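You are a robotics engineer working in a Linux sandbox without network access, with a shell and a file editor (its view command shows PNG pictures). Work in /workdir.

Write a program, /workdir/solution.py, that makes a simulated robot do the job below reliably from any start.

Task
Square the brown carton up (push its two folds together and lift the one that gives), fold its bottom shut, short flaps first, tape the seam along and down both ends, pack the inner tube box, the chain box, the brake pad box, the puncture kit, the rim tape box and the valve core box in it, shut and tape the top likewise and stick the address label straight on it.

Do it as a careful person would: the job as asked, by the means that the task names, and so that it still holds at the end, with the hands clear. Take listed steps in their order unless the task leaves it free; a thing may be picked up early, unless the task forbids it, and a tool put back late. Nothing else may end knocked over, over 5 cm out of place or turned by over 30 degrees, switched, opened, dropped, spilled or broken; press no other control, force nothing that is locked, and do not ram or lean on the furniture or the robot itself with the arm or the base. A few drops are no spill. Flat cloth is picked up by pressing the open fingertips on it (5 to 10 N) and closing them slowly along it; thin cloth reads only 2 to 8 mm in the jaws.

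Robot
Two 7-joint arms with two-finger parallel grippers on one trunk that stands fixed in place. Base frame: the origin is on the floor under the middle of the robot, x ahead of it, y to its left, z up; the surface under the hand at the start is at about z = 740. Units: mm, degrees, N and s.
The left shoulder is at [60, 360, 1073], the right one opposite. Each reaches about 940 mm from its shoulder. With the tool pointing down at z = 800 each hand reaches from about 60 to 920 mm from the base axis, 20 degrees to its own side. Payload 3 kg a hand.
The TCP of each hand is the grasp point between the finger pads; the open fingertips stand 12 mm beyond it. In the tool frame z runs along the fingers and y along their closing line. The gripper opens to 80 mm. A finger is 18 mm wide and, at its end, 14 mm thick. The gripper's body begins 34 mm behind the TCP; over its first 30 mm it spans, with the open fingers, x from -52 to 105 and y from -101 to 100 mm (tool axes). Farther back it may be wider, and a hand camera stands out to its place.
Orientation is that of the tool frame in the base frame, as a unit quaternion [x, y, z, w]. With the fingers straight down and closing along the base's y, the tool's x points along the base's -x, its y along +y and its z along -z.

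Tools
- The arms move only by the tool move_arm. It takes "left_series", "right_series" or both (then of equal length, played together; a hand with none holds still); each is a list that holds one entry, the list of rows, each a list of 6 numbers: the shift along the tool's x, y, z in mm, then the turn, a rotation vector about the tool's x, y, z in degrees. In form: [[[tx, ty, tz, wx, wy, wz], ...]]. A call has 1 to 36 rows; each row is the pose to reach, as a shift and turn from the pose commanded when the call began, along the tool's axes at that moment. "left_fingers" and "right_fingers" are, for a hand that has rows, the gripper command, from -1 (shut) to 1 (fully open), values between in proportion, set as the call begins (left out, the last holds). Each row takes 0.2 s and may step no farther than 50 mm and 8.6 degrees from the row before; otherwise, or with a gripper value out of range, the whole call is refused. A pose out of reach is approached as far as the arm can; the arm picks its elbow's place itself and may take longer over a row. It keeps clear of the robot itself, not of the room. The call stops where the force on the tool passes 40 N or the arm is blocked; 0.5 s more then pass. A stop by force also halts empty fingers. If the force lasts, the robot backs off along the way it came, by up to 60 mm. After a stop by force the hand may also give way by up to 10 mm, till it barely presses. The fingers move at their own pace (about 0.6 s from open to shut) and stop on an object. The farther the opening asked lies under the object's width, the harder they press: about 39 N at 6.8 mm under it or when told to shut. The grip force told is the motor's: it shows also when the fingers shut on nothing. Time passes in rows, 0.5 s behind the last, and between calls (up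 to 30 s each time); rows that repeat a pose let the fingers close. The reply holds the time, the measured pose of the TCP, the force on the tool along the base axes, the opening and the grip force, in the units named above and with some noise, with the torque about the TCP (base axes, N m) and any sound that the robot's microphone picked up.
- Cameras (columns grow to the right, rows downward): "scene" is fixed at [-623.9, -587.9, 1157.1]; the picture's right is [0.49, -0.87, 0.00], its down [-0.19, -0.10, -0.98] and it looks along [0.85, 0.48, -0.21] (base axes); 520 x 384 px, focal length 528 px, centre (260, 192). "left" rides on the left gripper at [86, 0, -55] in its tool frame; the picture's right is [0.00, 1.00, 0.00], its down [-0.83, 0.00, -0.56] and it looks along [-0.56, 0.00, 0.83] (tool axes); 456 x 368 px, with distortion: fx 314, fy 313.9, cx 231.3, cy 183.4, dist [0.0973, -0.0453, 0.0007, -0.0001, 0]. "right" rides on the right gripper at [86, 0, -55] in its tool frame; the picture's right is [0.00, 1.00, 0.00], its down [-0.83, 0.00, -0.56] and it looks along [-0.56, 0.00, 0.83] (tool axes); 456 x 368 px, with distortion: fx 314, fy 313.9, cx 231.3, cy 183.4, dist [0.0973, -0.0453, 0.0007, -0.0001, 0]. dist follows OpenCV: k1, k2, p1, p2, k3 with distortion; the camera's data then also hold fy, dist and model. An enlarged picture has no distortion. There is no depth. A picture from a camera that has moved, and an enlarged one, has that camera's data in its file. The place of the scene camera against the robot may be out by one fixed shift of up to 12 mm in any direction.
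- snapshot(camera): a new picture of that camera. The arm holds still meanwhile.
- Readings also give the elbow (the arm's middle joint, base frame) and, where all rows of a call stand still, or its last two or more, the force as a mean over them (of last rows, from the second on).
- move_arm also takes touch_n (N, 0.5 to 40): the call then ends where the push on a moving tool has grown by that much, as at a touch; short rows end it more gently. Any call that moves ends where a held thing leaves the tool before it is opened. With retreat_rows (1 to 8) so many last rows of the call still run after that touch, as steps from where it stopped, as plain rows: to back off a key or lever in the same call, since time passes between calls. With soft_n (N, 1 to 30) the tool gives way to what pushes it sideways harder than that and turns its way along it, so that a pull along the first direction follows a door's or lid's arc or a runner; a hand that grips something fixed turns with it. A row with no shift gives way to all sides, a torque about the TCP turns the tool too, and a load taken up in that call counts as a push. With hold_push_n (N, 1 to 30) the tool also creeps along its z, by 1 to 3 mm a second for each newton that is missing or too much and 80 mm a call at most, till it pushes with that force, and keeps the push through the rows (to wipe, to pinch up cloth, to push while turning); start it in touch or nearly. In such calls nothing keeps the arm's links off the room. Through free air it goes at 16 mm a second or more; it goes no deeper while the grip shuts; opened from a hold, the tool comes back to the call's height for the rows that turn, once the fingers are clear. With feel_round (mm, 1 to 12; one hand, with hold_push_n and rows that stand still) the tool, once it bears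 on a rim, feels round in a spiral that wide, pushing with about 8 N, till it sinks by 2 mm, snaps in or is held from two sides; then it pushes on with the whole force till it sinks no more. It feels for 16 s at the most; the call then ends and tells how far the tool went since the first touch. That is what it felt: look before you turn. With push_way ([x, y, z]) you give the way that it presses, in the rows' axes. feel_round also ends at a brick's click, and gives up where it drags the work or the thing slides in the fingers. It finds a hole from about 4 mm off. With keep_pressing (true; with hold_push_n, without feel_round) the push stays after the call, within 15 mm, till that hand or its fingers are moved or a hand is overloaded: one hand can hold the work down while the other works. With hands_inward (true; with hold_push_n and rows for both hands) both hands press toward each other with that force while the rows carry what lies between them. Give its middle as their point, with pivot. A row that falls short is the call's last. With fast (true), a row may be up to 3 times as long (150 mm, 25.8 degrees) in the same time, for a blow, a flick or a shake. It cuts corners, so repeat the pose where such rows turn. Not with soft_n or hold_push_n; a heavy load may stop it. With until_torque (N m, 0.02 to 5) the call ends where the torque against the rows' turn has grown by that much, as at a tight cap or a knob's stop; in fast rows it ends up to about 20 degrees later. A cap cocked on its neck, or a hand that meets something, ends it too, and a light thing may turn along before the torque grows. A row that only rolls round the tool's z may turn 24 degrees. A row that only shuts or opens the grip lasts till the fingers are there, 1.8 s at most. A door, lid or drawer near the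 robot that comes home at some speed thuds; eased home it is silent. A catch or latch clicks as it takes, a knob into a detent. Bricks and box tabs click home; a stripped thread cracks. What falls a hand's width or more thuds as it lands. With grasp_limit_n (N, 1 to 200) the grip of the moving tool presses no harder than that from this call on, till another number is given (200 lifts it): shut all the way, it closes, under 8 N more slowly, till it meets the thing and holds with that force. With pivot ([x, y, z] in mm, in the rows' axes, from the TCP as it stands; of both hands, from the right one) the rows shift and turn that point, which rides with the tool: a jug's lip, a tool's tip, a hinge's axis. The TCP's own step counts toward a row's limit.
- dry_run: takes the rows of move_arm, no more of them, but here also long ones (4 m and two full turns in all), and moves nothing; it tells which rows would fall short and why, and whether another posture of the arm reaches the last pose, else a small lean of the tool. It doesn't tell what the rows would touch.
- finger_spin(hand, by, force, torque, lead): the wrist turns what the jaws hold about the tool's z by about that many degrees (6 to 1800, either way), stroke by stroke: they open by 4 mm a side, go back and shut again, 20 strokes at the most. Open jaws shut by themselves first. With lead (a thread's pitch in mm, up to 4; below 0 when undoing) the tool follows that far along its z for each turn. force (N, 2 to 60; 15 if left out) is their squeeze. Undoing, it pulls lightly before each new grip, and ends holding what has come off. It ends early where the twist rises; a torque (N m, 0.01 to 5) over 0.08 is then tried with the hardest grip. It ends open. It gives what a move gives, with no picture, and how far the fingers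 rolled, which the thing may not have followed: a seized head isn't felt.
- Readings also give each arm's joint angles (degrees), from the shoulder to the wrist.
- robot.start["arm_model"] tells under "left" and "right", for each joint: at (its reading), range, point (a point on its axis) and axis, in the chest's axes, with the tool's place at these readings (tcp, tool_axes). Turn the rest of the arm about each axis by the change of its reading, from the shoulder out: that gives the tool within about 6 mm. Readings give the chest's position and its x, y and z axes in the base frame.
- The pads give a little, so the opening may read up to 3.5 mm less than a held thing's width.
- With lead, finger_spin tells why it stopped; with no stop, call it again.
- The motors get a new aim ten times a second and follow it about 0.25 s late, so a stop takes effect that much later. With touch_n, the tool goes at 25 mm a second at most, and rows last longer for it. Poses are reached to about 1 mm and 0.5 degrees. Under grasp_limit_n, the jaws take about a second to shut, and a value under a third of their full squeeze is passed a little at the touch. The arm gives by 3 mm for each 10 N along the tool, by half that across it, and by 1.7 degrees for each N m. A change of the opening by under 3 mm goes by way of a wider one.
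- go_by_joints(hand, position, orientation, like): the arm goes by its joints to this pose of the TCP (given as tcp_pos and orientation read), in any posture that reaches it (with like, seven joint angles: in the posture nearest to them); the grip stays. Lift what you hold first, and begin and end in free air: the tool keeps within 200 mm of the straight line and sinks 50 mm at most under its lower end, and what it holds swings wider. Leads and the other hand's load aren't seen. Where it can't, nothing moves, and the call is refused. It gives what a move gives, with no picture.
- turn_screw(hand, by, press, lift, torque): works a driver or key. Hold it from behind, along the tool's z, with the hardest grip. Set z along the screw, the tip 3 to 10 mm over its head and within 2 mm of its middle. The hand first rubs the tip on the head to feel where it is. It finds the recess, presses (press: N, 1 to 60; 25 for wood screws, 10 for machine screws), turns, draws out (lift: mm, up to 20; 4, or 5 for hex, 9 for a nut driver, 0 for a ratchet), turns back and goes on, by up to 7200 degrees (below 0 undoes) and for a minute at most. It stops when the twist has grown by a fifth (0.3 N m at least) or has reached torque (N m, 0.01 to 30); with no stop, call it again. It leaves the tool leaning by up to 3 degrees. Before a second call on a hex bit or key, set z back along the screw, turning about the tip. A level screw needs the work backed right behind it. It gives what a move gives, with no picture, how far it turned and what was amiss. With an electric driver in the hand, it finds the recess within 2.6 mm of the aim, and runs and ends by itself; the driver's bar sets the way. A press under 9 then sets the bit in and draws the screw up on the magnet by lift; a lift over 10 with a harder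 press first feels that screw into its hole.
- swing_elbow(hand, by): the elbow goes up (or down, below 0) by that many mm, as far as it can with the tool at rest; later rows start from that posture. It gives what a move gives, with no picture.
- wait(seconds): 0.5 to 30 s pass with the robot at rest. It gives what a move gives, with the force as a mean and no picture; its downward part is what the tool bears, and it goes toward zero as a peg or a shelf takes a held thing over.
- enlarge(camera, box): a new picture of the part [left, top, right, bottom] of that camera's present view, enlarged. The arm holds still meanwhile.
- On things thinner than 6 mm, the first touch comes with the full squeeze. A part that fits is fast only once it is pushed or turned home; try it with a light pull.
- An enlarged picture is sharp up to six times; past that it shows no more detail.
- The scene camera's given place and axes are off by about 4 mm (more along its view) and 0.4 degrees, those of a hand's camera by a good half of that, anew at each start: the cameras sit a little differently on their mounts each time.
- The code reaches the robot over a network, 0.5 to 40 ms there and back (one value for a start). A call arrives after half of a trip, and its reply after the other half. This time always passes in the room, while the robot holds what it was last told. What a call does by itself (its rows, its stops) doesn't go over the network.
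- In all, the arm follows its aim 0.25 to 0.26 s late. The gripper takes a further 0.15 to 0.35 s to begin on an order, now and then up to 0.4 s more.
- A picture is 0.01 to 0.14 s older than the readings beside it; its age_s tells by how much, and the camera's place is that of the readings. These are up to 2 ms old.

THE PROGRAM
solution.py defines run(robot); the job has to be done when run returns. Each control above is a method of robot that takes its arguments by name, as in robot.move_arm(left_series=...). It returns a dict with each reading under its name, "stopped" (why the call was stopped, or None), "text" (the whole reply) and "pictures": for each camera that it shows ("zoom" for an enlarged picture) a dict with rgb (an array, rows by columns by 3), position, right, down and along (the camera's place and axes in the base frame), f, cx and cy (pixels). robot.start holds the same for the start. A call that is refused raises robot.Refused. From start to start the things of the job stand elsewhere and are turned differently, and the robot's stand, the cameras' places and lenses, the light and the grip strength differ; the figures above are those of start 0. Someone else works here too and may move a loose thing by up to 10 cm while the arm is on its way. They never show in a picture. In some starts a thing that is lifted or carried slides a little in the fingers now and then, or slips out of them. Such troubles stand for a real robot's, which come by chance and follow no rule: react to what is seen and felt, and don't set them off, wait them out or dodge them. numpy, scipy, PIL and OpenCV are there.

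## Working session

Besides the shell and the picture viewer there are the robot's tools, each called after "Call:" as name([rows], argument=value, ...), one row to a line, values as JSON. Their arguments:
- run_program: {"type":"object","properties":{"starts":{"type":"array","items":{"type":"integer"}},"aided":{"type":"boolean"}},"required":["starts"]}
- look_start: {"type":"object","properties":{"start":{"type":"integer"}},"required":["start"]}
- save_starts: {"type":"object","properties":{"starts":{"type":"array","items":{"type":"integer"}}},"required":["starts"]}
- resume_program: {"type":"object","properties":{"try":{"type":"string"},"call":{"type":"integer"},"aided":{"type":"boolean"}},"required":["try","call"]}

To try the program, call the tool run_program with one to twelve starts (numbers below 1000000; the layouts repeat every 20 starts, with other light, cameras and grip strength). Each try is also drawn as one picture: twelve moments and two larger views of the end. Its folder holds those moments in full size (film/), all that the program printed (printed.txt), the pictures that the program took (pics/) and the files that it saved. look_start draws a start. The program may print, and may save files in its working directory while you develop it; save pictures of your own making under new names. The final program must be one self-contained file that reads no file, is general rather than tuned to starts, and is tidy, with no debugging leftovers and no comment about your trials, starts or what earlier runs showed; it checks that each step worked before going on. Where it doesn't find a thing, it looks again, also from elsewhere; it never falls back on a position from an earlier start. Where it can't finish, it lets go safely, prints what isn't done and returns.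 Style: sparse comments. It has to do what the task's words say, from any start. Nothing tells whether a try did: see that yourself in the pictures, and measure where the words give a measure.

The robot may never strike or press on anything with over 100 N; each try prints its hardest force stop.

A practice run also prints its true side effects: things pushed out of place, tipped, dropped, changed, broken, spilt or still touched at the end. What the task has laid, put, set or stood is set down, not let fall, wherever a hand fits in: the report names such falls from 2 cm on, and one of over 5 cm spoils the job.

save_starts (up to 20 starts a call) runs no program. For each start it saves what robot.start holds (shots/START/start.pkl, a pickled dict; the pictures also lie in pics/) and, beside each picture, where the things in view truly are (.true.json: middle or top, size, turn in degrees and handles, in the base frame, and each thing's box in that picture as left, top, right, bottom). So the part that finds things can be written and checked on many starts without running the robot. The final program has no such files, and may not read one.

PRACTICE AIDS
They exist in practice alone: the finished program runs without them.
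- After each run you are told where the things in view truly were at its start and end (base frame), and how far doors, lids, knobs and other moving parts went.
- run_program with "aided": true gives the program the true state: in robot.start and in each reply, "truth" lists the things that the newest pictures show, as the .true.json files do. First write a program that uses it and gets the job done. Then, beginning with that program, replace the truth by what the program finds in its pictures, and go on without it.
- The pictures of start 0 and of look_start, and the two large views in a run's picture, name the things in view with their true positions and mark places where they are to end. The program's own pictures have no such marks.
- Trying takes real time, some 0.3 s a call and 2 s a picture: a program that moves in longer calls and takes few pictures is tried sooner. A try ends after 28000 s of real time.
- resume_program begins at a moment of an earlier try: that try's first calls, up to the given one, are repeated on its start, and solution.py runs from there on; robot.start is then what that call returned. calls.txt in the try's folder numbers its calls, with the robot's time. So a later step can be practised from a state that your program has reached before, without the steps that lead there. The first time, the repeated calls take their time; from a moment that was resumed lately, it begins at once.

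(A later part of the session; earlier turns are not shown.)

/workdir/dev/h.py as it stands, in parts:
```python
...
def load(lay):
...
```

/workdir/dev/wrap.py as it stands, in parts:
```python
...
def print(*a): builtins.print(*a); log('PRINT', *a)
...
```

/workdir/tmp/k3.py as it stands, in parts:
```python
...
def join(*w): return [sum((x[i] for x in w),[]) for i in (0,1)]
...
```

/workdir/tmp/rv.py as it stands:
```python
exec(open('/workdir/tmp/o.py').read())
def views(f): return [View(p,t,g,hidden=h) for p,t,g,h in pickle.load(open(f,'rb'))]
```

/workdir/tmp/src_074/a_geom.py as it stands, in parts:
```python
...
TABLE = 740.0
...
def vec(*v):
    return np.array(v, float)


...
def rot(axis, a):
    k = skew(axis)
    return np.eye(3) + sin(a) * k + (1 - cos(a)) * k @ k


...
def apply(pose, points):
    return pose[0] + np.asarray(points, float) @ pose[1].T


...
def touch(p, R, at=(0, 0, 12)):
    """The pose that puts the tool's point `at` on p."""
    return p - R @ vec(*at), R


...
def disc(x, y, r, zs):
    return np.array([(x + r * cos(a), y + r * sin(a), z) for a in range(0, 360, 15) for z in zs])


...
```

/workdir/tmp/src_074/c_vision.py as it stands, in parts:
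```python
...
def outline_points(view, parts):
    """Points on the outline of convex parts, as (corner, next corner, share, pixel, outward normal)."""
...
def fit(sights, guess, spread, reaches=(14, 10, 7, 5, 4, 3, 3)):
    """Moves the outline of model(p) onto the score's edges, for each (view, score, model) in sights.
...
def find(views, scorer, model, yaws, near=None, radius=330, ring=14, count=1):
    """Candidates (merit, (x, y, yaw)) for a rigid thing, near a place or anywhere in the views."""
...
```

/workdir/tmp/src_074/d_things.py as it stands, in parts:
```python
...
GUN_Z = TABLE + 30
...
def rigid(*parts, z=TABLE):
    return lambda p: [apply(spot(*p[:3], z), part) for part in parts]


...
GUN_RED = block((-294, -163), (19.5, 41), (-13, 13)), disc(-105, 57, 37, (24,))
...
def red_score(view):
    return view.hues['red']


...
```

```bash
cd /workdir; sed -n 280,292p src/f_job.py; cat dev/wrap.py; cat dev/l.sh dev/s.sh; ls runs | tail -20; ls runs/074_start65 | head -80
```

```text
        self.bot.move(*carried(both(pose, *cases), self.carton), **options)

    def start_at(self, pose, first, last, gap):
        begins, ends = zip(*carried(both(pose, first, last), self.carton))
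        self.bot.travel(*begins, gaps=gap, then={hand: [end] for hand, end in zip(HANDS, ends)})

    def reach(self, what, hand, grasp, opening):
        bot = self.bot
        bot.travel(**{hand: up(grasp, 45)}, gaps=opening)
        bot.move(**{hand: grasp}, step=8, touch_n=9)
        if bot.pose(hand)[0][2] > grasp[0][2] + 6:
            raise Failed(f'the fingers do not get round the {what}')


# ================= dev wrapper
import sys, pickle, base64, time, builtins, traceback
np.set_printoptions(precision=1, suppress=True, linewidth=200)
_log = open('log.txt', 'w')
def print(*a): builtins.print(*a); log('PRINT', *a)
def log(*a): builtins.print(*a, file=_log, flush=True)
class Proxy:
    def __init__(s, r, n=0, start=None):
        s.r, s.n, s.Refused, s.truth, s.t = r, n, r.Refused, {}, 0
        s.start = {**(start or {}), **r.start}
    def __getattr__(s, name):
        def call(**k):
            rep = getattr(s.r, name)(**k); s.n += 1; s.t = rep.get('time_s', s.t)
            if name in ('snapshot', 'enlarge'):
                for t in rep.get('truth') or []: s.truth[t['name']] = t; t['n'] = s.n
            elif name != 'dry_run' and (VERBOSE or rep.get('stopped')):
                log('    %d %s %.0fs' % (s.n, name[:4], s.t), *['%s %s F%s g%.0f%s %s' % (h[0], np.round(rep[h + '_tcp_pos']).astype(int), vec(*rep[h + '_ft_force']), rep[h + '_finger_gap'], ' T%s' % np.round(100 * vec(*rep[h + '_torque']) @ Rotation.from_quat(rep[h + '_orientation']).as_matrix()).astype(int) if h == 'right' and 18 < rep[h + '_finger_gap'] < 25 else '', np.round(rep[h + '_joint angles']).astype(int).tolist() if VERBOSE > 1 or rep.get('stopped') or name != 'move_arm' or len(k.get(h + '_series', [[]])[0]) > 9 else '') for h in HANDS if VERBOSE > 1 or rep.get('stopped') or h + '_series'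 in k or k.get('hand') == h], str(rep.get('stopped') or '')[:150])
            if name == 'dry_run' and 'every row' not in rep['text']: log('    %d DRY' % s.n, rep['text'][:260])
            if name == 'move_arm' and not rep.get('stopped'):
                t = [l for l in rep['text'].split('\n') if 'short' in l or 'reach' in l]
                if t: log('    %d TEXT' % s.n, ' '.join(t)[:300])
            snd = [l for l in rep.get('text', '').split('\n') if 'sound' in l.lower() or 'heard' in l.lower()]
            if snd and set(snd[0][7:].split(', ')) != {'rip'}: log('    %d SOUND' % s.n, snd)
            return rep
        return call
def true_carton(px):
    T = px.truth; o = []
    if 'brown carton' in T:
        t = T['brown carton']; o.append('C%s y%s t%s' % (t['centre'], t['yaw'], t['tilt']))
    for n, t in sorted(T.items()):
        if 'now' in t and t['n'] >= px.n - 1: o.append('%s=%g' % (''.join(w[0] for w in n.split()[2:]), t['now']))
    return ' '.join(o)
def shot(px, tag, views, parts):
    ims = []
    for v in views:
        im = v.rgb.copy()
        if parts is not None:
            for p in outline_points(v, parts)[3]: cv2.circle(im, (int(round(p[0])), int(round(p[1]))), 1, (255, 0, 255), -1)
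        ims.append(im)
    cv2.imwrite('v%03d_%s.png' % (px.n, tag), np.hstack(ims)[:, :, ::-1])
    pickle.dump([(v.picture, v.tool, v.gap_, v.hidden) for v in views], open('v%03d_%s.pkl' % (px.n, tag), 'wb'))
_vi = View.__init__
def _vi2(s, picture, tool, gap, hidden=()):
    _vi(s, picture, tool, gap, hidden); s.picture, s.tool, s.gap_, s.hidden = picture, tool, gap, hidden
View.__init__ = _vi2
def terr(px, name, xy, yaw, per=180):
    t = px.truth.get(name)
    return '' if not t else 'err %s %.1f' % (np.array(xy) - t['centre'][:2], wrap(yaw - t['yaw'], per))
def hook(px):
    g = globals()
    def wrapf(name, model, extra):
        f = g[name]
        def w(views, *a, **k):
            t0 = time.process_time(); p = f(views, *a, **k)
            log('  %d %s' % (px.n, name), a[0] if a and isinstance(a[0], str) else '', None if p is None else vec(*p), '' if p is None and name != 'find_carton' else extra(p, *a), '%.1fs' % (time.process_time() - t0))
            if len(views) < 4 or p is None or name == 'find_flat': shot(px, name[5:], views, None if p is None else model(p, *a))
            return p
        g[name] = w
    def flat_err(p, *a):
        t = px.truth.get('brown carton'); return terr(px, 'brown carton', p[:2], p[2] - 90, 360)
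    def carton_err(p, *a):
        t = px.truth.get('brown carton')
        if not t or p is None: return true_carton(px)
        d = (vec(*t['centre'][:2], 0) - vec(*p[:2], 0)) @ rot(Z, p[2])
        return 'err [%.1f %.1f] %.1f | ' % (d[0] - 0 * sin(p[3]), abs(d[1]) - 76.75, wrap(p[2] - t['yaw'], 180)) + true_carton(px)
    wrapf('find_flat', lambda p, *a: flat_model(p), flat_err)
    wrapf('find_tube', lambda p, *a: tube_model(p), lambda p, *a: flat_err(p) + ' ' + true_carton(px))
    wrapf('find_carton', lambda p, rim, *a: carton_model(rim)(p), carton_err)
    wrapf('find_gun', lambda p, *a: gun_model(p), lambda p, *a: terr(px, 'red tape gun', apply(spot(*p), (-140, 48, 0))[:2], p[2]))
    wrapf('find_label', lambda p, near=None, z=LABEL_Z: rigid(LABEL, z=z)(p), lambda p, *a: terr(px, 'address label', p[:2], p[2] - 90))
    wrapf('find_box', lambda p, n, *a: box_model(p[3:])(p), lambda p, n, *a: terr(px, n, p[:2], p[2], 90 if 'rim' in n else 180))
    plan = Job.best_place
    def plan2(s, *a, **k):
        t0 = time.process_time(); r = plan(s, *a, **k); log('  plan', place_of(r), 'cost %.1f' % LASTC[0], '%.1fs' % (time.process_time() - t0)); return r
    Job.best_place = plan2
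    ft = g['fit']
    def fit2(sights, guess, spread, *a):
        r = ft(sights, guess, spread, *a)
        if sys._getframe(1).f_code.co_name == 'square': log('  hover', r[0] - guess, 'share %.2f' % r[1]); shot(px, 'hover', [s[0] for s in sights], flat_model(r[0]))
        return r
    g['fit'] = fit2
    tc = g['tape_contrast']
    def tc2(vs, c, rim):
        r = tc(vs, c, rim); log('  %d tape_contrast %.2f' % (px.n, r)); shot(px, 'ends', vs, None); pickle.dump((c, rim), open('v%03d_endspose.pkl' % px.n, 'wb')); return r
    g['tape_contrast'] = tc2
    rg = Roller.go
    def rg2(s, *a, **k):
        rg(s, *a, **k); log('  R %d' % px.n, '%.0f,%.0f t%d n%.0f F%.1f,%.1f g%.1f' % (*s.at, s.tilt, s.normal, *s.push, s.pried), 'SNAP' * s.bot.heard('snap') + '~' * s.bot.heard('rip'))
    Roller.go = rg2
    dr = Job.droop
    def dr2(s):
        r = dr(s); t = px.truth.get('red tape gun'); log('  G droop %.1f' % r, t and t['tilt'], 'grip', s.bot.reply['right_grasp_force'], s.handle); return r
    Job.droop = dr2
    ch = g['choose']
    def ch2(*a):
        r = ch(*a); LASTC[0] = r[0]
        if not isinstance(r[1], tuple) or isinstance(r[1][0], (int, float)): log('  choose', r)
        return r
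    g['choose'] = ch2
LASTC = [0]
def run(robot):
    ck = pickle.loads(base64.b64decode(RESUME)) if RESUME else None
    px = Proxy(robot, ck['n'] if ck else 0, ck and ck['start']); hook(px)
    job = Job(px); first = 0
    if ck:
        job.__dict__.update(ck['job']); job.bot.__dict__.update(ck['bot']); first = ck['i']
    try:
        if 'experiment' in globals(): return experiment(job, px)
        for i, (name, step) in enumerate(job.steps()):
            if i < first: continue
            if i > LAST: break
            pickle.dump({'n': px.n, 'i': i, 'start': {k: px.start[k] for k in ('arm_model', 'chest position')},
                         'job': {k: v for k, v in job.__dict__.items() if k != 'bot'},
                         'bot': {k: getattr(job.bot, k) for k in ('aim', 'above')}}, open('ck%02d.pkl' % i, 'wb'))
            log('== %d %s (call %d, %.0fs)' % (i, name, px.n, px.t))
            if hasattr(job, 'attempt'): job.attempt(name, step)
            else: step()
        log('DONE', px.n, px.t)
    except Exception as e:
        log('FAILED', repr(e), [(f.name, f.lineno) for f in traceback.extract_tb(e.__traceback__)][1:])
        for h in HANDS: log('   ', h, job.bot.pose(h)[0], 'aim', job.bot.aim[h][0], np.round(job.bot.reply[h + '_joint angles']))
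    for cam in ('scene', 'left', 'right'):
        cv2.imwrite('end_%s.png' % cam, px.snapshot(camera=cam)['pictures'][cam]['rgb'][:, :, ::-1])
    log('end', true_carton(px))
#!/bin/bash
# l.sh RUN FROM TO : log between steps, short
sed -n "/^== $2 /,/^== ${3:-99} /p" /workdir/runs/$1/log.txt | grep -v "^  choose" | sed 's/  */ /g; s/\[ /[/g; s/np.float64//g' | cut -c1-${4:-190}
#!/bin/bash
# s.sh RUNPREFIX : troubles of each start
for d in /workdir/runs/$1_start*; do echo "-- $(basename $d): $(grep '^==' $d/log.txt | tail -1)"; grep -E "PRINT|FAILED|DONE|DRY|SOUND|None|TEXT|  G " $d/log.txt | grep -v snap | sed 's/  */ /g' | cut -c1-${2:-230} | head -${3:-24}; done
070_start53
070_start54
071_start53
072_start54
073_start41
073_start43
073_start46
073_start50
073_start52
073_start53
073_start54
073_start55
074_start56
074_start57
074_start58
074_start59
074_start60
074_start62
074_start64
074_start65
calls.txt
ck00.pkl
ck01.pkl
ck02.pkl
ck03.pkl
ck04.pkl
ck05.pkl
ck06.pkl
end_left.png
end_right.png
end_scene.png
film
film.png
log.txt
pics
printed.txt
solution.py
v010_flat.pkl
v010_flat.png
v013_flat.pkl
v013_flat.png
v023_flat.pkl
v023_flat.png
v029_hover.pkl
v029_hover.png
v041_tube.pkl
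v041_tube.png
v054_carton.pkl
v054_carton.png
v062_carton.pkl
v062_carton.png
v074_carton.pkl
v074_carton.png
v082_carton.pkl
v082_carton.png
v086_gun.pkl
v086_gun.png
v088_gun.pkl
v088_gun.png
v100_carton.pkl
v100_carton.png
v112_carton.pkl
v112_carton.png
v116_gun.pkl
v116_gun.png
v118_gun.pkl
v118_gun.png
v131_carton.pkl
v131_carton.png
v135_gun.pkl
v135_gun.png
v137_gun.pkl
v137_gun.png
v142_gun.pkl
v142_gun.png
v144_gun.pkl
v144_gun.png
v157_gun.pkl
v157_gun.png
v159_gun.pkl
v159_gun.png
v177_carton.pkl
v177_carton.png
v181_gun.pkl
v181_gun.png
v183_gun.pkl
v183_gun.png
v196_gun.pkl
v196_gun.png
v198_gun.pkl
v198_gun.png
v211_gun.pkl
v211_gun.png
v213_gun.pkl
v213_gun.png
v226_gun.pkl
v226_gun.png
v228_gun.pkl
v228_gun.png
v245_carton.pkl
```

```bash
cd /workdir; dev/l.sh 074_start65 6 99 210 | head -70; echo ......; dev/l.sh 074_start62 19 99 210 | grep -v "^ R " | grep -n "" | sed -n '1,200p' | grep -E "left the tool|go_b|find_gun|PRINT|SOUND" | head -30
```

```text
== 6 tape the bottom (call 82, 170s)
 83 move 173s l [532 232 1135] F[-0.3 -0.7 0.1] g80 
 84 move 177s r [464 -266 1047] F[-0.5 -0.3 -0.2] g50 [27, -23, -8, 147, -25, 56, 32] 
 85 move 178s r [463 -265 881] F[0.5 -0.7 0. ] g50 
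 86 find_gun [630.5 -297.3 1.3] err [0.4 0.6] 0.3 0.3s
 87 move 179s r [462 -268 881] F[0.4 0.4 0.7] g50 
 88 find_gun [630.4 -297.7 1.2] err [0.4 0.3] 0.2 0.2s
 89 move 181s r [453 -269 817] F[-0.3 -0.1 0.1] g50 
 90 move 184s r [453 -271 772] F[-0.4 -0.4 -0.2] g50 
 91 move 185s r [453 -271 772] F[0. 0.6 0.3] g30 
 92 move 186s r [465 -271 772] F[-1. 1.3 0.1] g30 
 93 move 188s r [466 -270 774] F[0. 1.3 4.7] g26 
 95 move 190s l [532 232 1135] F[-0.1 -0.4 -1.5] g80 [3, -13, 11, 124, 4, 69, -78] r [491 -270 841] F[-0.5 0.1 -0.8] g0 [13, 14, 2, 136, -17, 48, 24] stopped in row 9 (right hand): the held thing left the tool;
PRINT tape the bottom: stopped in row 9 (right hand): the held thing left the tool; the commanded pose is now the measured one
 96 move 193s r [495 -265 1060] F[0.2 -0.3 -0.9] g0 [13, -7, 4, 126, -11, 78, 16] 
 97 move 194s l [532 233 1157] F[-0.2 0. -0.3] g80 
 98 move 198s l [532 231 1142] F[0.3 0.4 0. ] g80 [3, -13, 11, 122, 5, 70, -78] r [530 -98 1145] F[0.3 0.4 0.3] g80 [22, -5, 6, 113, 2, 71, -62] 
 100 find_carton [531.6 66.9 20. 2.9 89. 88.6 45.2 42. ] err [2.9 -0.0] 1.0 | C[508.0, 140.0, 866.0] y-161.0 t90 bbf=43 bw=91.8 fbf=44.7 ftf=1.7 lbf=88.1 lw=88.2 rbf=89.9 rw=88.2 0.7s
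 plan [490. 110. 24.] cost 2.1 1.8s
 101 move 204s l [667 115 1035] F[1.1 -0.7 -0.6] g80 [6, 29, 17, 83, 2, 80, -139] r [397 19 1033] F[-0.5 0. -0.6] g80 [22, -11, 28, 140, -4, 37, 33] 
 102 move 205s l [667 117 908] F[0.4 -0.6 -0.4] g80 r [398 20 906] F[0.3 0.2 -0.3] g80 
 103 move 207s l [650 111 910] F[4.5 2.4 0.3] g80 r [415 26 906] F[-4.3 -1.6 0.8] g80 
 104 move 208s l [650 112 910] F[9.7 4.1 -0.8] g80 r [415 26 906] F[-9.2 -4.2 1. ] g80 
 105 move 209s l [649 113 911] F[11.8 5.6 -0.2] g80 r [415 26 906] F[-13.2 -5.5 2.4] g80 
 106 move 211s l [605 163 918] F[14.1 6.1 -0.5] g80 r [377 60 913] F[-12.8 -6.1 -0.6] g80 
 107 move 212s l [605 163 918] F[12.7 5.6 -1.3] g80 r [377 60 913] F[-12.8 -6.6 -0.9] g80 
 108 move 213s l [605 164 912] F[14.1 7. 0.1] g80 r [377 61 906] F[-13.1 -5.5 0.9] g80 
 109 move 214s l [623 170 909] F[-0.7 1. -1.3] g80 r [358 51 908] F[0. -0.5 0.3] g80 
 110 move 217s l [491 275 1145] F[-0.1 0.3 -1.2] g80 [-4, -22, 13, 130, 7, 71, -85] r [492 -54 1146] F[-0.3 0.3 0.3] g80 [25, -6, 10, 115, 3, 71, -57] 
 112 find_carton [491.3 110.5 24.7 1.3 89. 88.6 45.1 42.3] err [1.0 0.4] 0.7 | C[460.0, 181.0, 866.0] y-156.0 t90 bbf=43 bw=90.5 fbf=44.6 lbf=86.9 lw=89.5 rbf=89.8 rw=89.5 0.8s
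 113 move 219s l [491 275 1135] F[-0.2 0.2 0.2] g80 
 114 move 223s r [483 -270 1047] F[-0.8 0.3 -0.6] g50 [6, -20, 11, 145, -18, 52, 25] 
 115 move 224s r [482 -270 880] F[-0.3 0.1 0.2] g50 
 116 find_gun [640.1 -302.5 1.4] err [0.9 1.1] 0.4 0.2s
 117 move 225s r [472 -274 881] F[0.2 -0.2 -0.5] g50 
 118 find_gun [639.4 -303.3 1.2] err [0.5 0.8] 0.2 0.2s
 119 move 226s r [461 -272 817] F[-1.3 0. 0.6] g50 
 120 move 229s r [461 -272 772] F[0.3 -0.1 0. ] g50 
 121 move 230s r [461 -272 772] F[-0.5 -0.3 0.5] g30 
 122 move 231s r [473 -273 772] F[-0.6 0.4 -1.4] g30 
 123 move 233s r [474 -272 774] F[0.1 1.8 4.5] g25 
 125 move 237s l [490 275 1136] F[-0.2 0.8 0.9] g80 [-4, -22, 13, 132, 7, 70, -85] r [514 -273 963] F[0.3 1.4 1.2] g0 [-6, 19, 22, 110, -13, 93, 12] stopped in row 18 (right hand): the held thing left the tool;
PRINT tape the bottom: stopped in row 18 (right hand): the held thing left the tool; the commanded pose is now the measured one
 126 move 239s r [527 -266 1060] F[-0.2 0.8 -0.2] g0 
 127 move 240s l [491 276 1154] F[-0.6 0.5 -1. ] g80 
 128 move 244s l [492 276 1145] F[0.5 0. -0.3] g80 [-4, -22, 13, 130, 7, 71, -85] r [491 -57 1143] F[0.2 -0.1 0.1] g79 [2, -8, 31, 116, 6, 70, -59] 
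 129 go_b 245s r [491 -54 1144] F[0.2 0.2 0.4] g79 [33, -6, 2, 115, 2, 70, -56] 
 131 find_carton [491.4 110.4 24.6 1.4 89. 88.6 45.3 42.6] err [0.9 0.6] 0.6 | C[460.0, 181.0, 866.0] y-156.0 t90 bbf=43 btf=0.2 bw=90.5 fbf=44.6 lbf=86.9 lw=89.5 rbf=89.8 rw=89.5 0.5s
 plan [490. 110. 24.] cost 1.6 1.7s
 132 move 249s l [491 275 1135] F[-0.9 0.1 0.1] g80 
 133 move 252s r [467 -272 1048] F[0. -0.5 -0.2] g50 [13, -23, 5, 148, -19, 54, 26] 
 134 move 254s r [466 -271 883] F[-0.3 0.3 0.6] g50 
 135 find_gun None 0.2s
 136 move 256s r [468 -276 1069] F[0.5 0.3 -0.4] g79 
 137 find_gun [714.8 -302.2 21.8] err [25. 0.3] 9.8 0.2s
 138 move 258s r [545 -333 1039] F[0.4 -0.6 -0.2] g49 
 139 move 259s r [546 -332 1071] F[0.3 -0.2 0. ] g49 
 140 go_b 261s r [546 -334 1071] F[-0.2 1.2 -0.7] g49 [-26, -17, 29, 138, 5, 47, -22] 
 141 move 263s r [545 -334 881] F[-0.5 -0.4 -0.2] g49 
 142 find_gun None 0.2s
 143 move 265s r [548 -336 1068] F[0.1 -0.5 0.2] g79 
 144 find_gun None 0.2s
 145 move 269s l [384 330 1138] F[-0.3 0.3 0.2] g80 [-21, -31, 21, 135, 9, 95, -6] r [382 -299 1140] F[0.2 -0.3 -0.2] g79 [-25, -33, 28, 134, 13, 96, -5] 
 148 move 271s l [547 330 1123] F[0.1 -0.8 0.3] g80 r [548 -300 1123] F[-0.7 0.6 1.4] g79 
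 151 move 274s l [548 20 1120] F[-0.5 0.3 0.1] g80 [-5, 15, 43, 95, -5, 81, 39] 
 153 move 276s l [383 20 1137] F[0.3 -0.1 -0.2] g80 
 154 find_gun [696.2 -312.7 17.7] err [6.2 0.5] 5.7 1.3s
 155 move 279s r [526 -332 1042] F[-0.3 -0.4 -0.4] g49 
 156 move 281s r [524 -332 877] F[-0.7 0. 0.8] g49 
 157 find_gun None 0.3s
......
5: 320 find_gun [589.3 -313.5 0.1] err [-3.8 -1.7] 0.1 0.3s
7: 322 find_gun [588.9 -313.8 0.1] err [-4.2 -2.1] 0.1 0.2s
67: 382 SOUND ['heard: snap, rip']
72: 386 SOUND ['heard: snap']
80: 393 SOUND ['heard: thud']
81: 394 go_b 726s l [469 273 1137] F[1. -1.2 0.8] g50 [8, -26, 3, 135, 4, 70, -81] r [419 -280 1013] F[0. -2.5 -0.8] g0 [-18, -37, 39, 159, 7, 47, 10] stopped (right hand): the held thing left the tool; the comman
82:PRINT tape the top: stopped (right hand): the held thing left the tool; the commanded pose is now the measured one
86: 398 go_b 733s r [469 -55 1107] F[0.1 -0.6 0.8] g80 [36, -8, 0, 123, 2, 64, -54] 
94: 408 find_gun [583.4 -345.9 4.5] err [-2.9 -0. ] -0.5 0.2s
97: 411 find_gun [583.2 -347.4 4.6] err [-3.2 -1.9] -0.4 0.3s
99:PRINT tape the top: stopped in row 2 (right hand): the force on the tool passed its limit at 44 N (the readings are from after the stop); the commanded pose is now the measured one
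101:PRINT tape the top: stopped in row 1 (right hand): the force on the tool passed its limit at 40 N (the readings are from after the stop); the commanded pose is now the measured one
112: 426 find_gun [583.1 -347.5 4.6] err [-3.3 -1.9] -0.4 0.3s
114: 428 find_gun [583.2 -347.7 4.6] err [-3.2 -2.1] -0.4 0.2s
116:PRINT tape the top: stopped in row 2 (right hand): the force on the tool passed its limit at 40 N (the readings are from after the stop); the commanded pose is now the measured one
127: 442 find_gun [583. -347.9 4.6] err [-3.4 -2.2] -0.4 0.3s
129: 444 find_gun [583.1 -347.6 4.6] err [-3.3 -2. ] -0.4 0.3s
131:PRINT tape the top: stopped in row 2 (right hand): the force on the tool passed its limit at 42 N (the readings are from after the stop); the commanded pose is now the measured one
```

View /workdir/runs/074_start65/film.png

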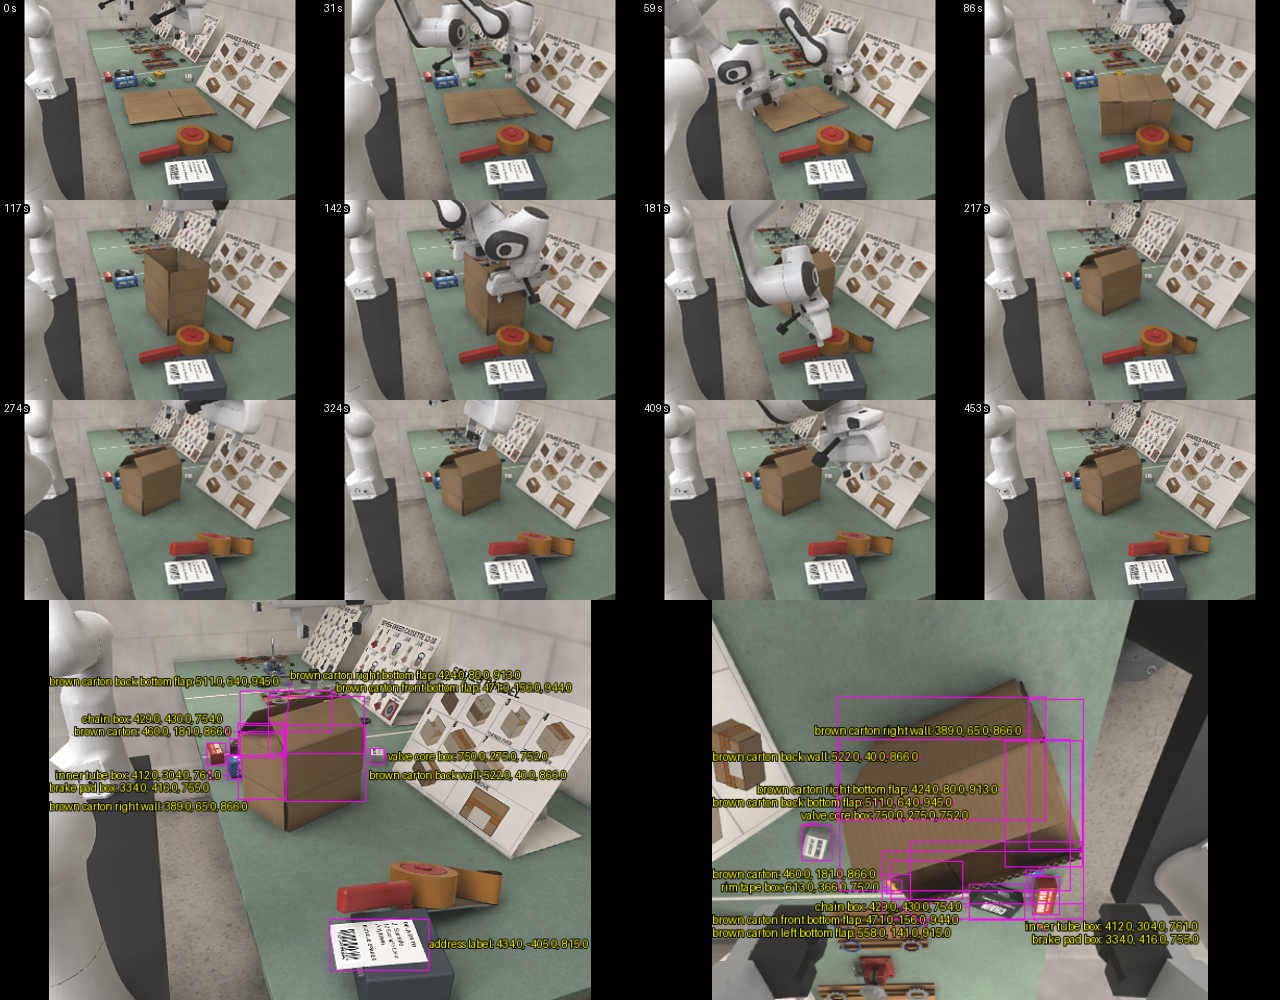

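```bash
cd /workdir; python3 -c "
import cv2,numpy as np
ims=[cv2.imread('runs/074_start65/v%s_gun.png'%k) for k in ('116','135','137','142','144','157')]
cv2.imwrite('tmp/m.png',np.vstack([np.hstack(ims[:3]),np.hstack(ims[3:])]))"; grep -h "tape gun" runs/074_start65/printed.txt | head; cat tmp/ck.py; ls runs/074_start65/pics | tail -5; grep -n "slipped\|left the tool" runs/0[5-7]*/log.txt | grep "right hand" | grep -v PRINT | sed 's/  */ /g' | awk -F'r \\[' '{print substr($1,1,45), "r [" substr($2,1,20), substr($0, index($0,"stopped"),30)}' | tail -40
```

```text
exec(open('/workdir/tmp/rv.py').read())
class Dummy: pass
def loadck(run,i):
    ck=pickle.load(open(f'/workdir/runs/{run}/ck{i:02d}.pkl','rb'))
    st=dict(ck['start'])
    for h in HANDS:
        st[h+'_tcp_pos']=ck['bot']['aim'][h][0]; st[h+'_orientation']=Rotation.from_matrix(ck['bot']['aim'][h][1]).as_quat(); st[h+'_ft_force']=[0,0,0]
    d=Dummy(); d.start=st; job=Job(d); job.__dict__.update(ck['job']); job.bot.__dict__.update(ck['bot']); return job
320_scene.png
321_left.json
321_left.png
322_right.json
322_right.png
runs/055_start8/log.txt:154: 131 move 238s l  r [ 560 -171 958] F[ 2. stopped in row 21 (right hand)
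runs/055_start8/log.txt:156:FAILED Failed('st r [ stopped in row 21 (right hand)
runs/055_start8/log.txt:165:stopped in row 21 r [ stopped in row 21 (right hand)
runs/059_start0/log.txt:128: 116 move 184s l  r [ 448 -212 848] F[-1. stopped in row 2 (right hand):
runs/059_start3/log.txt:320: 324 move 538s l  r [ 543 -149 1066] F[ 0 stopped in row 2 (right hand):
runs/059_start3/log.txt:321:FAILED Dropped('s r [ stopped in row 2 (right hand):
runs/061_start0/log.txt:262: 190 move 293s l  r [ 451 -218 832] F[ 1. stopped in row 4 (right hand):
runs/061_start7/log.txt:546: 371 move 509s l  r [ 525 -328 865] F[-1. stopped in row 3 (right hand):
runs/067_start24/log.txt:96: 84 move 148s l [ r [ 468 -139 845] F[ 0. stopped in row 9 (right hand):
runs/067_start33/log.txt:471: 436 move 725s l r [ 556 -217 864] F[ 0. stopped in row 10 (right hand)
runs/073_start43/log.txt:485: 328 move 623s l r [ 618 -157 896] F[-0. stopped in row 15 (right hand)
runs/074_start62/log.txt:513: 394 go_b 726s l r [ 419 -280 1013] F[ 0 stopped (right hand): the held
runs/074_start65/log.txt:302: 95 move 190s l  r [ 491 -270 841] F[-0. stopped in row 9 (right hand):
runs/074_start65/log.txt:331: 125 move 237s l r [ 514 -273 963] F[0.3 stopped in row 18 (right hand)
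```

View /workdir/tmp/m.png

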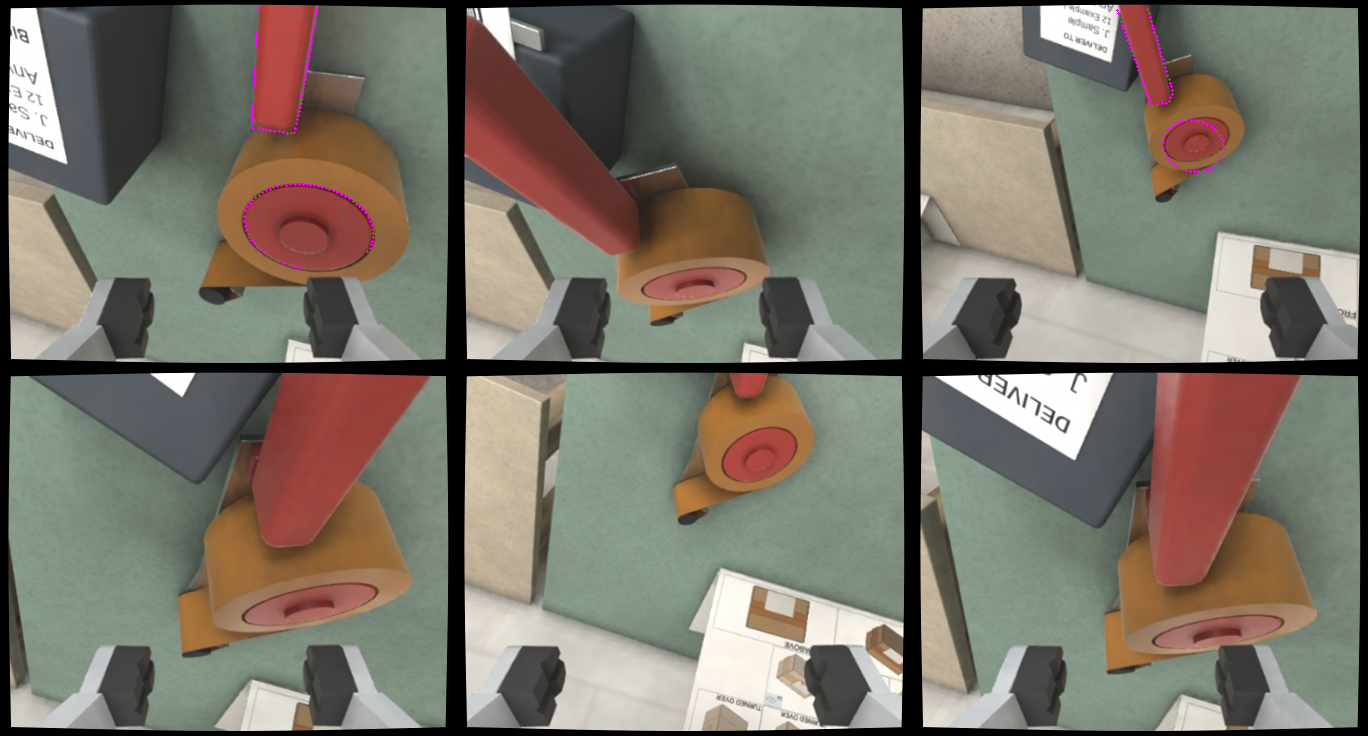

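```bash
cd /workdir; cat tmp/rv.py tmp/ed.py; cat > tmp/g5.py <<'EOF'
exec(open('/workdir/tmp/ck.py').read())
import glob
def lying(p):
    R = rot(Z, p[2]) @ rot(Y, p[3])
    return touch(vec(*p[:2], TABLE), R, (0,0,-30))
def gm(p): return [apply(lying(p), part) for part in GUN_RED]
for k in ('086','116','135','137','142','144','157','159','181','183','196'):
    vs=views('/workdir/runs/074_start65/v%s_gun.pkl'%k)
    out=[]
    for pitch in (0,8,14,20,26):
        m,p=find(vs, red_score, lambda q: gm((*q,pitch)), np.arange(-180,180,6.), (660,-300), 260)[0]
        out.append('%d: %.2f %s'%(pitch,m,np.round(p).astype(int)))
    print(k,' | '.join(out))
EOF
python3 tmp/g5.py; grep -h "find_gun" runs/074_start65/log.txt | tail -8
```

```text
exec(open('/workdir/tmp/o.py').read())
def views(f): return [View(p,t,g,hidden=h) for p,t,g,h in pickle.load(open(f,'rb'))]
def _p(f): return f if f.startswith('/') else '/workdir/src/'+f
def sub(f,a,b):
    f=_p(f); s=open(f).read(); assert s.count(a)==1,(f,a,s.count(a)); open(f,'w').write(s.replace(a,b))
def cut(f,a,b,new):
    f=_p(f); s=open(f).read(); assert s.count(a)==1,(f,a,s.count(a)); i=s.index(a); j=s.index(b,i+1) if b else len(s); open(f,'w').write(s[:i]+new+s[j:])
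F,E,D,C,B,A=['/workdir/src/'+n for n in ('f_job.py','e_poses.py','d_things.py','c_vision.py','b_arm.py','a_geom.py')]
086 0: 0.89 [ 631 -297    1] | 8: 0.46 [ 598 -308   -3] | 14: 0.37 [ 583 -294   -1] | 20: 0.10 [ 563 -305   -6] | 26: 0.00 [ 684 -372   -6]
116 0: 0.95 [ 640 -303    1] | 8: 0.46 [ 615 -302    0] | 14: 0.18 [ 585 -327   -8] | 20: 0.00 [ 700 -292    0] | 26: 0.00 [ 748 -364    0]
135 0: 0.27 [ 731 -239   53] | 8: 0.35 [ 708 -270   37] | 14: 0.46 [ 687 -314   19] | 20: 0.48 [ 657 -323   12] | 26: 0.08 [ 650 -336    1]
137 0: 0.71 [ 716 -304   21] | 8: 0.55 [ 695 -304   20] | 14: 0.49 [ 675 -315   17] | 20: 0.41 [ 661 -310   18] | 26: 0.41 [ 640 -338    7]
142 0: 0.14 [ 724 -272   23] | 8: 0.13 [ 703 -307   14] | 14: 0.23 [ 678 -296   22] | 20: 0.19 [ 654 -290   28] | 26: 0.03 [ 654 -356   21]
144 0: 0.39 [ 704 -294   20] | 8: 0.41 [ 690 -305   17] | 14: 0.35 [ 679 -305   19] | 20: 0.38 [ 666 -308   21] | 26: 0.35 [ 653 -313   21]
157 0: 0.18 [ 743 -292   19] | 8: 0.23 [ 707 -298   18] | 14: 0.27 [ 683 -313   16] | 20: 0.13 [ 652 -308   21] | 26: 0.00 [ 844 -484  -12]
159 0: 0.30 [ 705 -284   25] | 8: 0.37 [ 692 -307   17] | 14: 0.32 [ 679 -298   24] | 20: 0.41 [ 664 -312   18] | 26: 0.37 [ 650 -320   17]
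181 0: 0.22 [ 740 -325    5] | 8: 0.18 [ 708 -303   18] | 14: 0.28 [ 683 -315   14] | 20: 0.20 [ 654 -335   10] | 26: 0.04 [ 641 -350   16]
183 0: 0.36 [ 708 -311   13] | 8: 0.34 [ 693 -302   19] | 14: 0.41 [ 679 -311   16] | 20: 0.29 [ 657 -338    8] | 26: 0.36 [ 650 -314   19]
196 0: 0.26 [ 739 -321    7] | 8: 0.29 [ 707 -305   16] | 14: 0.37 [ 682 -324   12] | 20: 0.16 [ 648 -305   19] | 26: 0.04 [ 643 -344   20]
  228 find_gun  None  0.2s
  238 find_gun  [ 696.  -320.5   14.5] err [ 4.4 -1.1] 4.5 1.3s
  249 find_gun  None  0.2s
  251 find_gun  None  0.2s
  261 find_gun  [ 695.2 -311.6   16.1] err [ 4.4 -0.3] 5.1 1.3s
  264 find_gun  None  0.2s
  266 find_gun  None  0.3s
  276 find_gun  [ 694.9 -313.2   15.6] err [ 4.2 -0.7] 4.6 1.1s
```

```bash
cd /workdir; cat > tmp/g6.py <<'EOF'
exec(open('/workdir/tmp/ck.py').read())
def lying(p): return vec(p[0],p[1],GUN_Z+p[5]), rot(Z,p[2])@rot(Y,p[3])@rot(X,p[4])
def gm(p): return [apply(lying(p), part) for part in GUN_RED]
ks=('135','137','142','144','157','159','181','183')
vs=[views('/workdir/runs/074_start65/v%s_gun.pkl'%k)[0] for k in ks]
p=vec(680,-310,16,14,0,0)
for _ in range(3):
    p,s=fit([(v,red_score(v),gm) for v in vs],p,(15,15,10,10,10,10),(30,20,14,10,7,5,4,3,3)); print(p,s)
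print('hub',apply(lying(p),(-105,57,24)),'grip',apply(lying(p),(-168,30,0)),'end',apply(lying(p),(-294,30,0)))
ims=[]
for v in vs:
    im=v.rgb.copy()
    for q in outline_points(v,gm(p))[3]: cv2.circle(im,(int(q[0]),int(q[1])),1,(255,0,255),-1)
    ims.append(im[:,:,::-1])
cv2.imwrite('tmp/m.png',np.vstack([np.hstack(ims[:3]),np.hstack(ims[3:6])]))
hub=rigid(disc(0,0,37,(0,)),z=TABLE+60)
for k,v in zip(ks,vs):
    print(k,[(round(m,2),np.round(q[:2])) for m,q in find([v],red_score,hub,[0],(560,-260),200,count=2)][:3])
ck=pickle.load(open('runs/074_start65/ck06.pkl','rb'));print(ck['job']['label'])
EOF
python3 tmp/g6.py
```

```text
[ 685.9 -325.1   12.    19.   -18.7   -0.2] 0.8321917808219178
[ 685.9 -325.2   12.    19.   -18.8   -0.1] 0.8321917808219178
[ 685.9 -325.2   12.    19.   -18.8   -0.2] 0.8310502283105022
hub [ 577.4 -285.2  808.1] grip [ 521.6 -331.1  815.4] end [ 405.  -355.9  856.4]
135 [(np.float64(0.28), array([ 530., -362.])), (np.float64(0.13), array([ 592., -306.]))]
137 [(np.float64(0.44), array([ 575., -292.])), (np.float64(0.09), array([ 508., -346.]))]
142 [(np.float64(0.2), array([ 593., -266.])), (np.float64(0.09), array([ 514., -329.]))]
144 [(np.float64(0.46), array([ 586., -278.])), (np.float64(0.1), array([ 502., -337.]))]
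157 [(np.float64(0.07), array([ 521., -327.])), (np.float64(0.03), array([ 495., -333.]))]
159 [(np.float64(0.52), array([ 586., -278.])), (np.float64(0.09), array([ 504., -340.]))]
181 [(np.float64(0.28), array([ 601., -264.])), (np.float64(0.08), array([ 521., -330.]))]
183 [(np.float64(0.44), array([ 589., -278.])), (np.float64(0.08), array([ 504., -336.]))]
[ 434.5 -405.6  -12.3]
```

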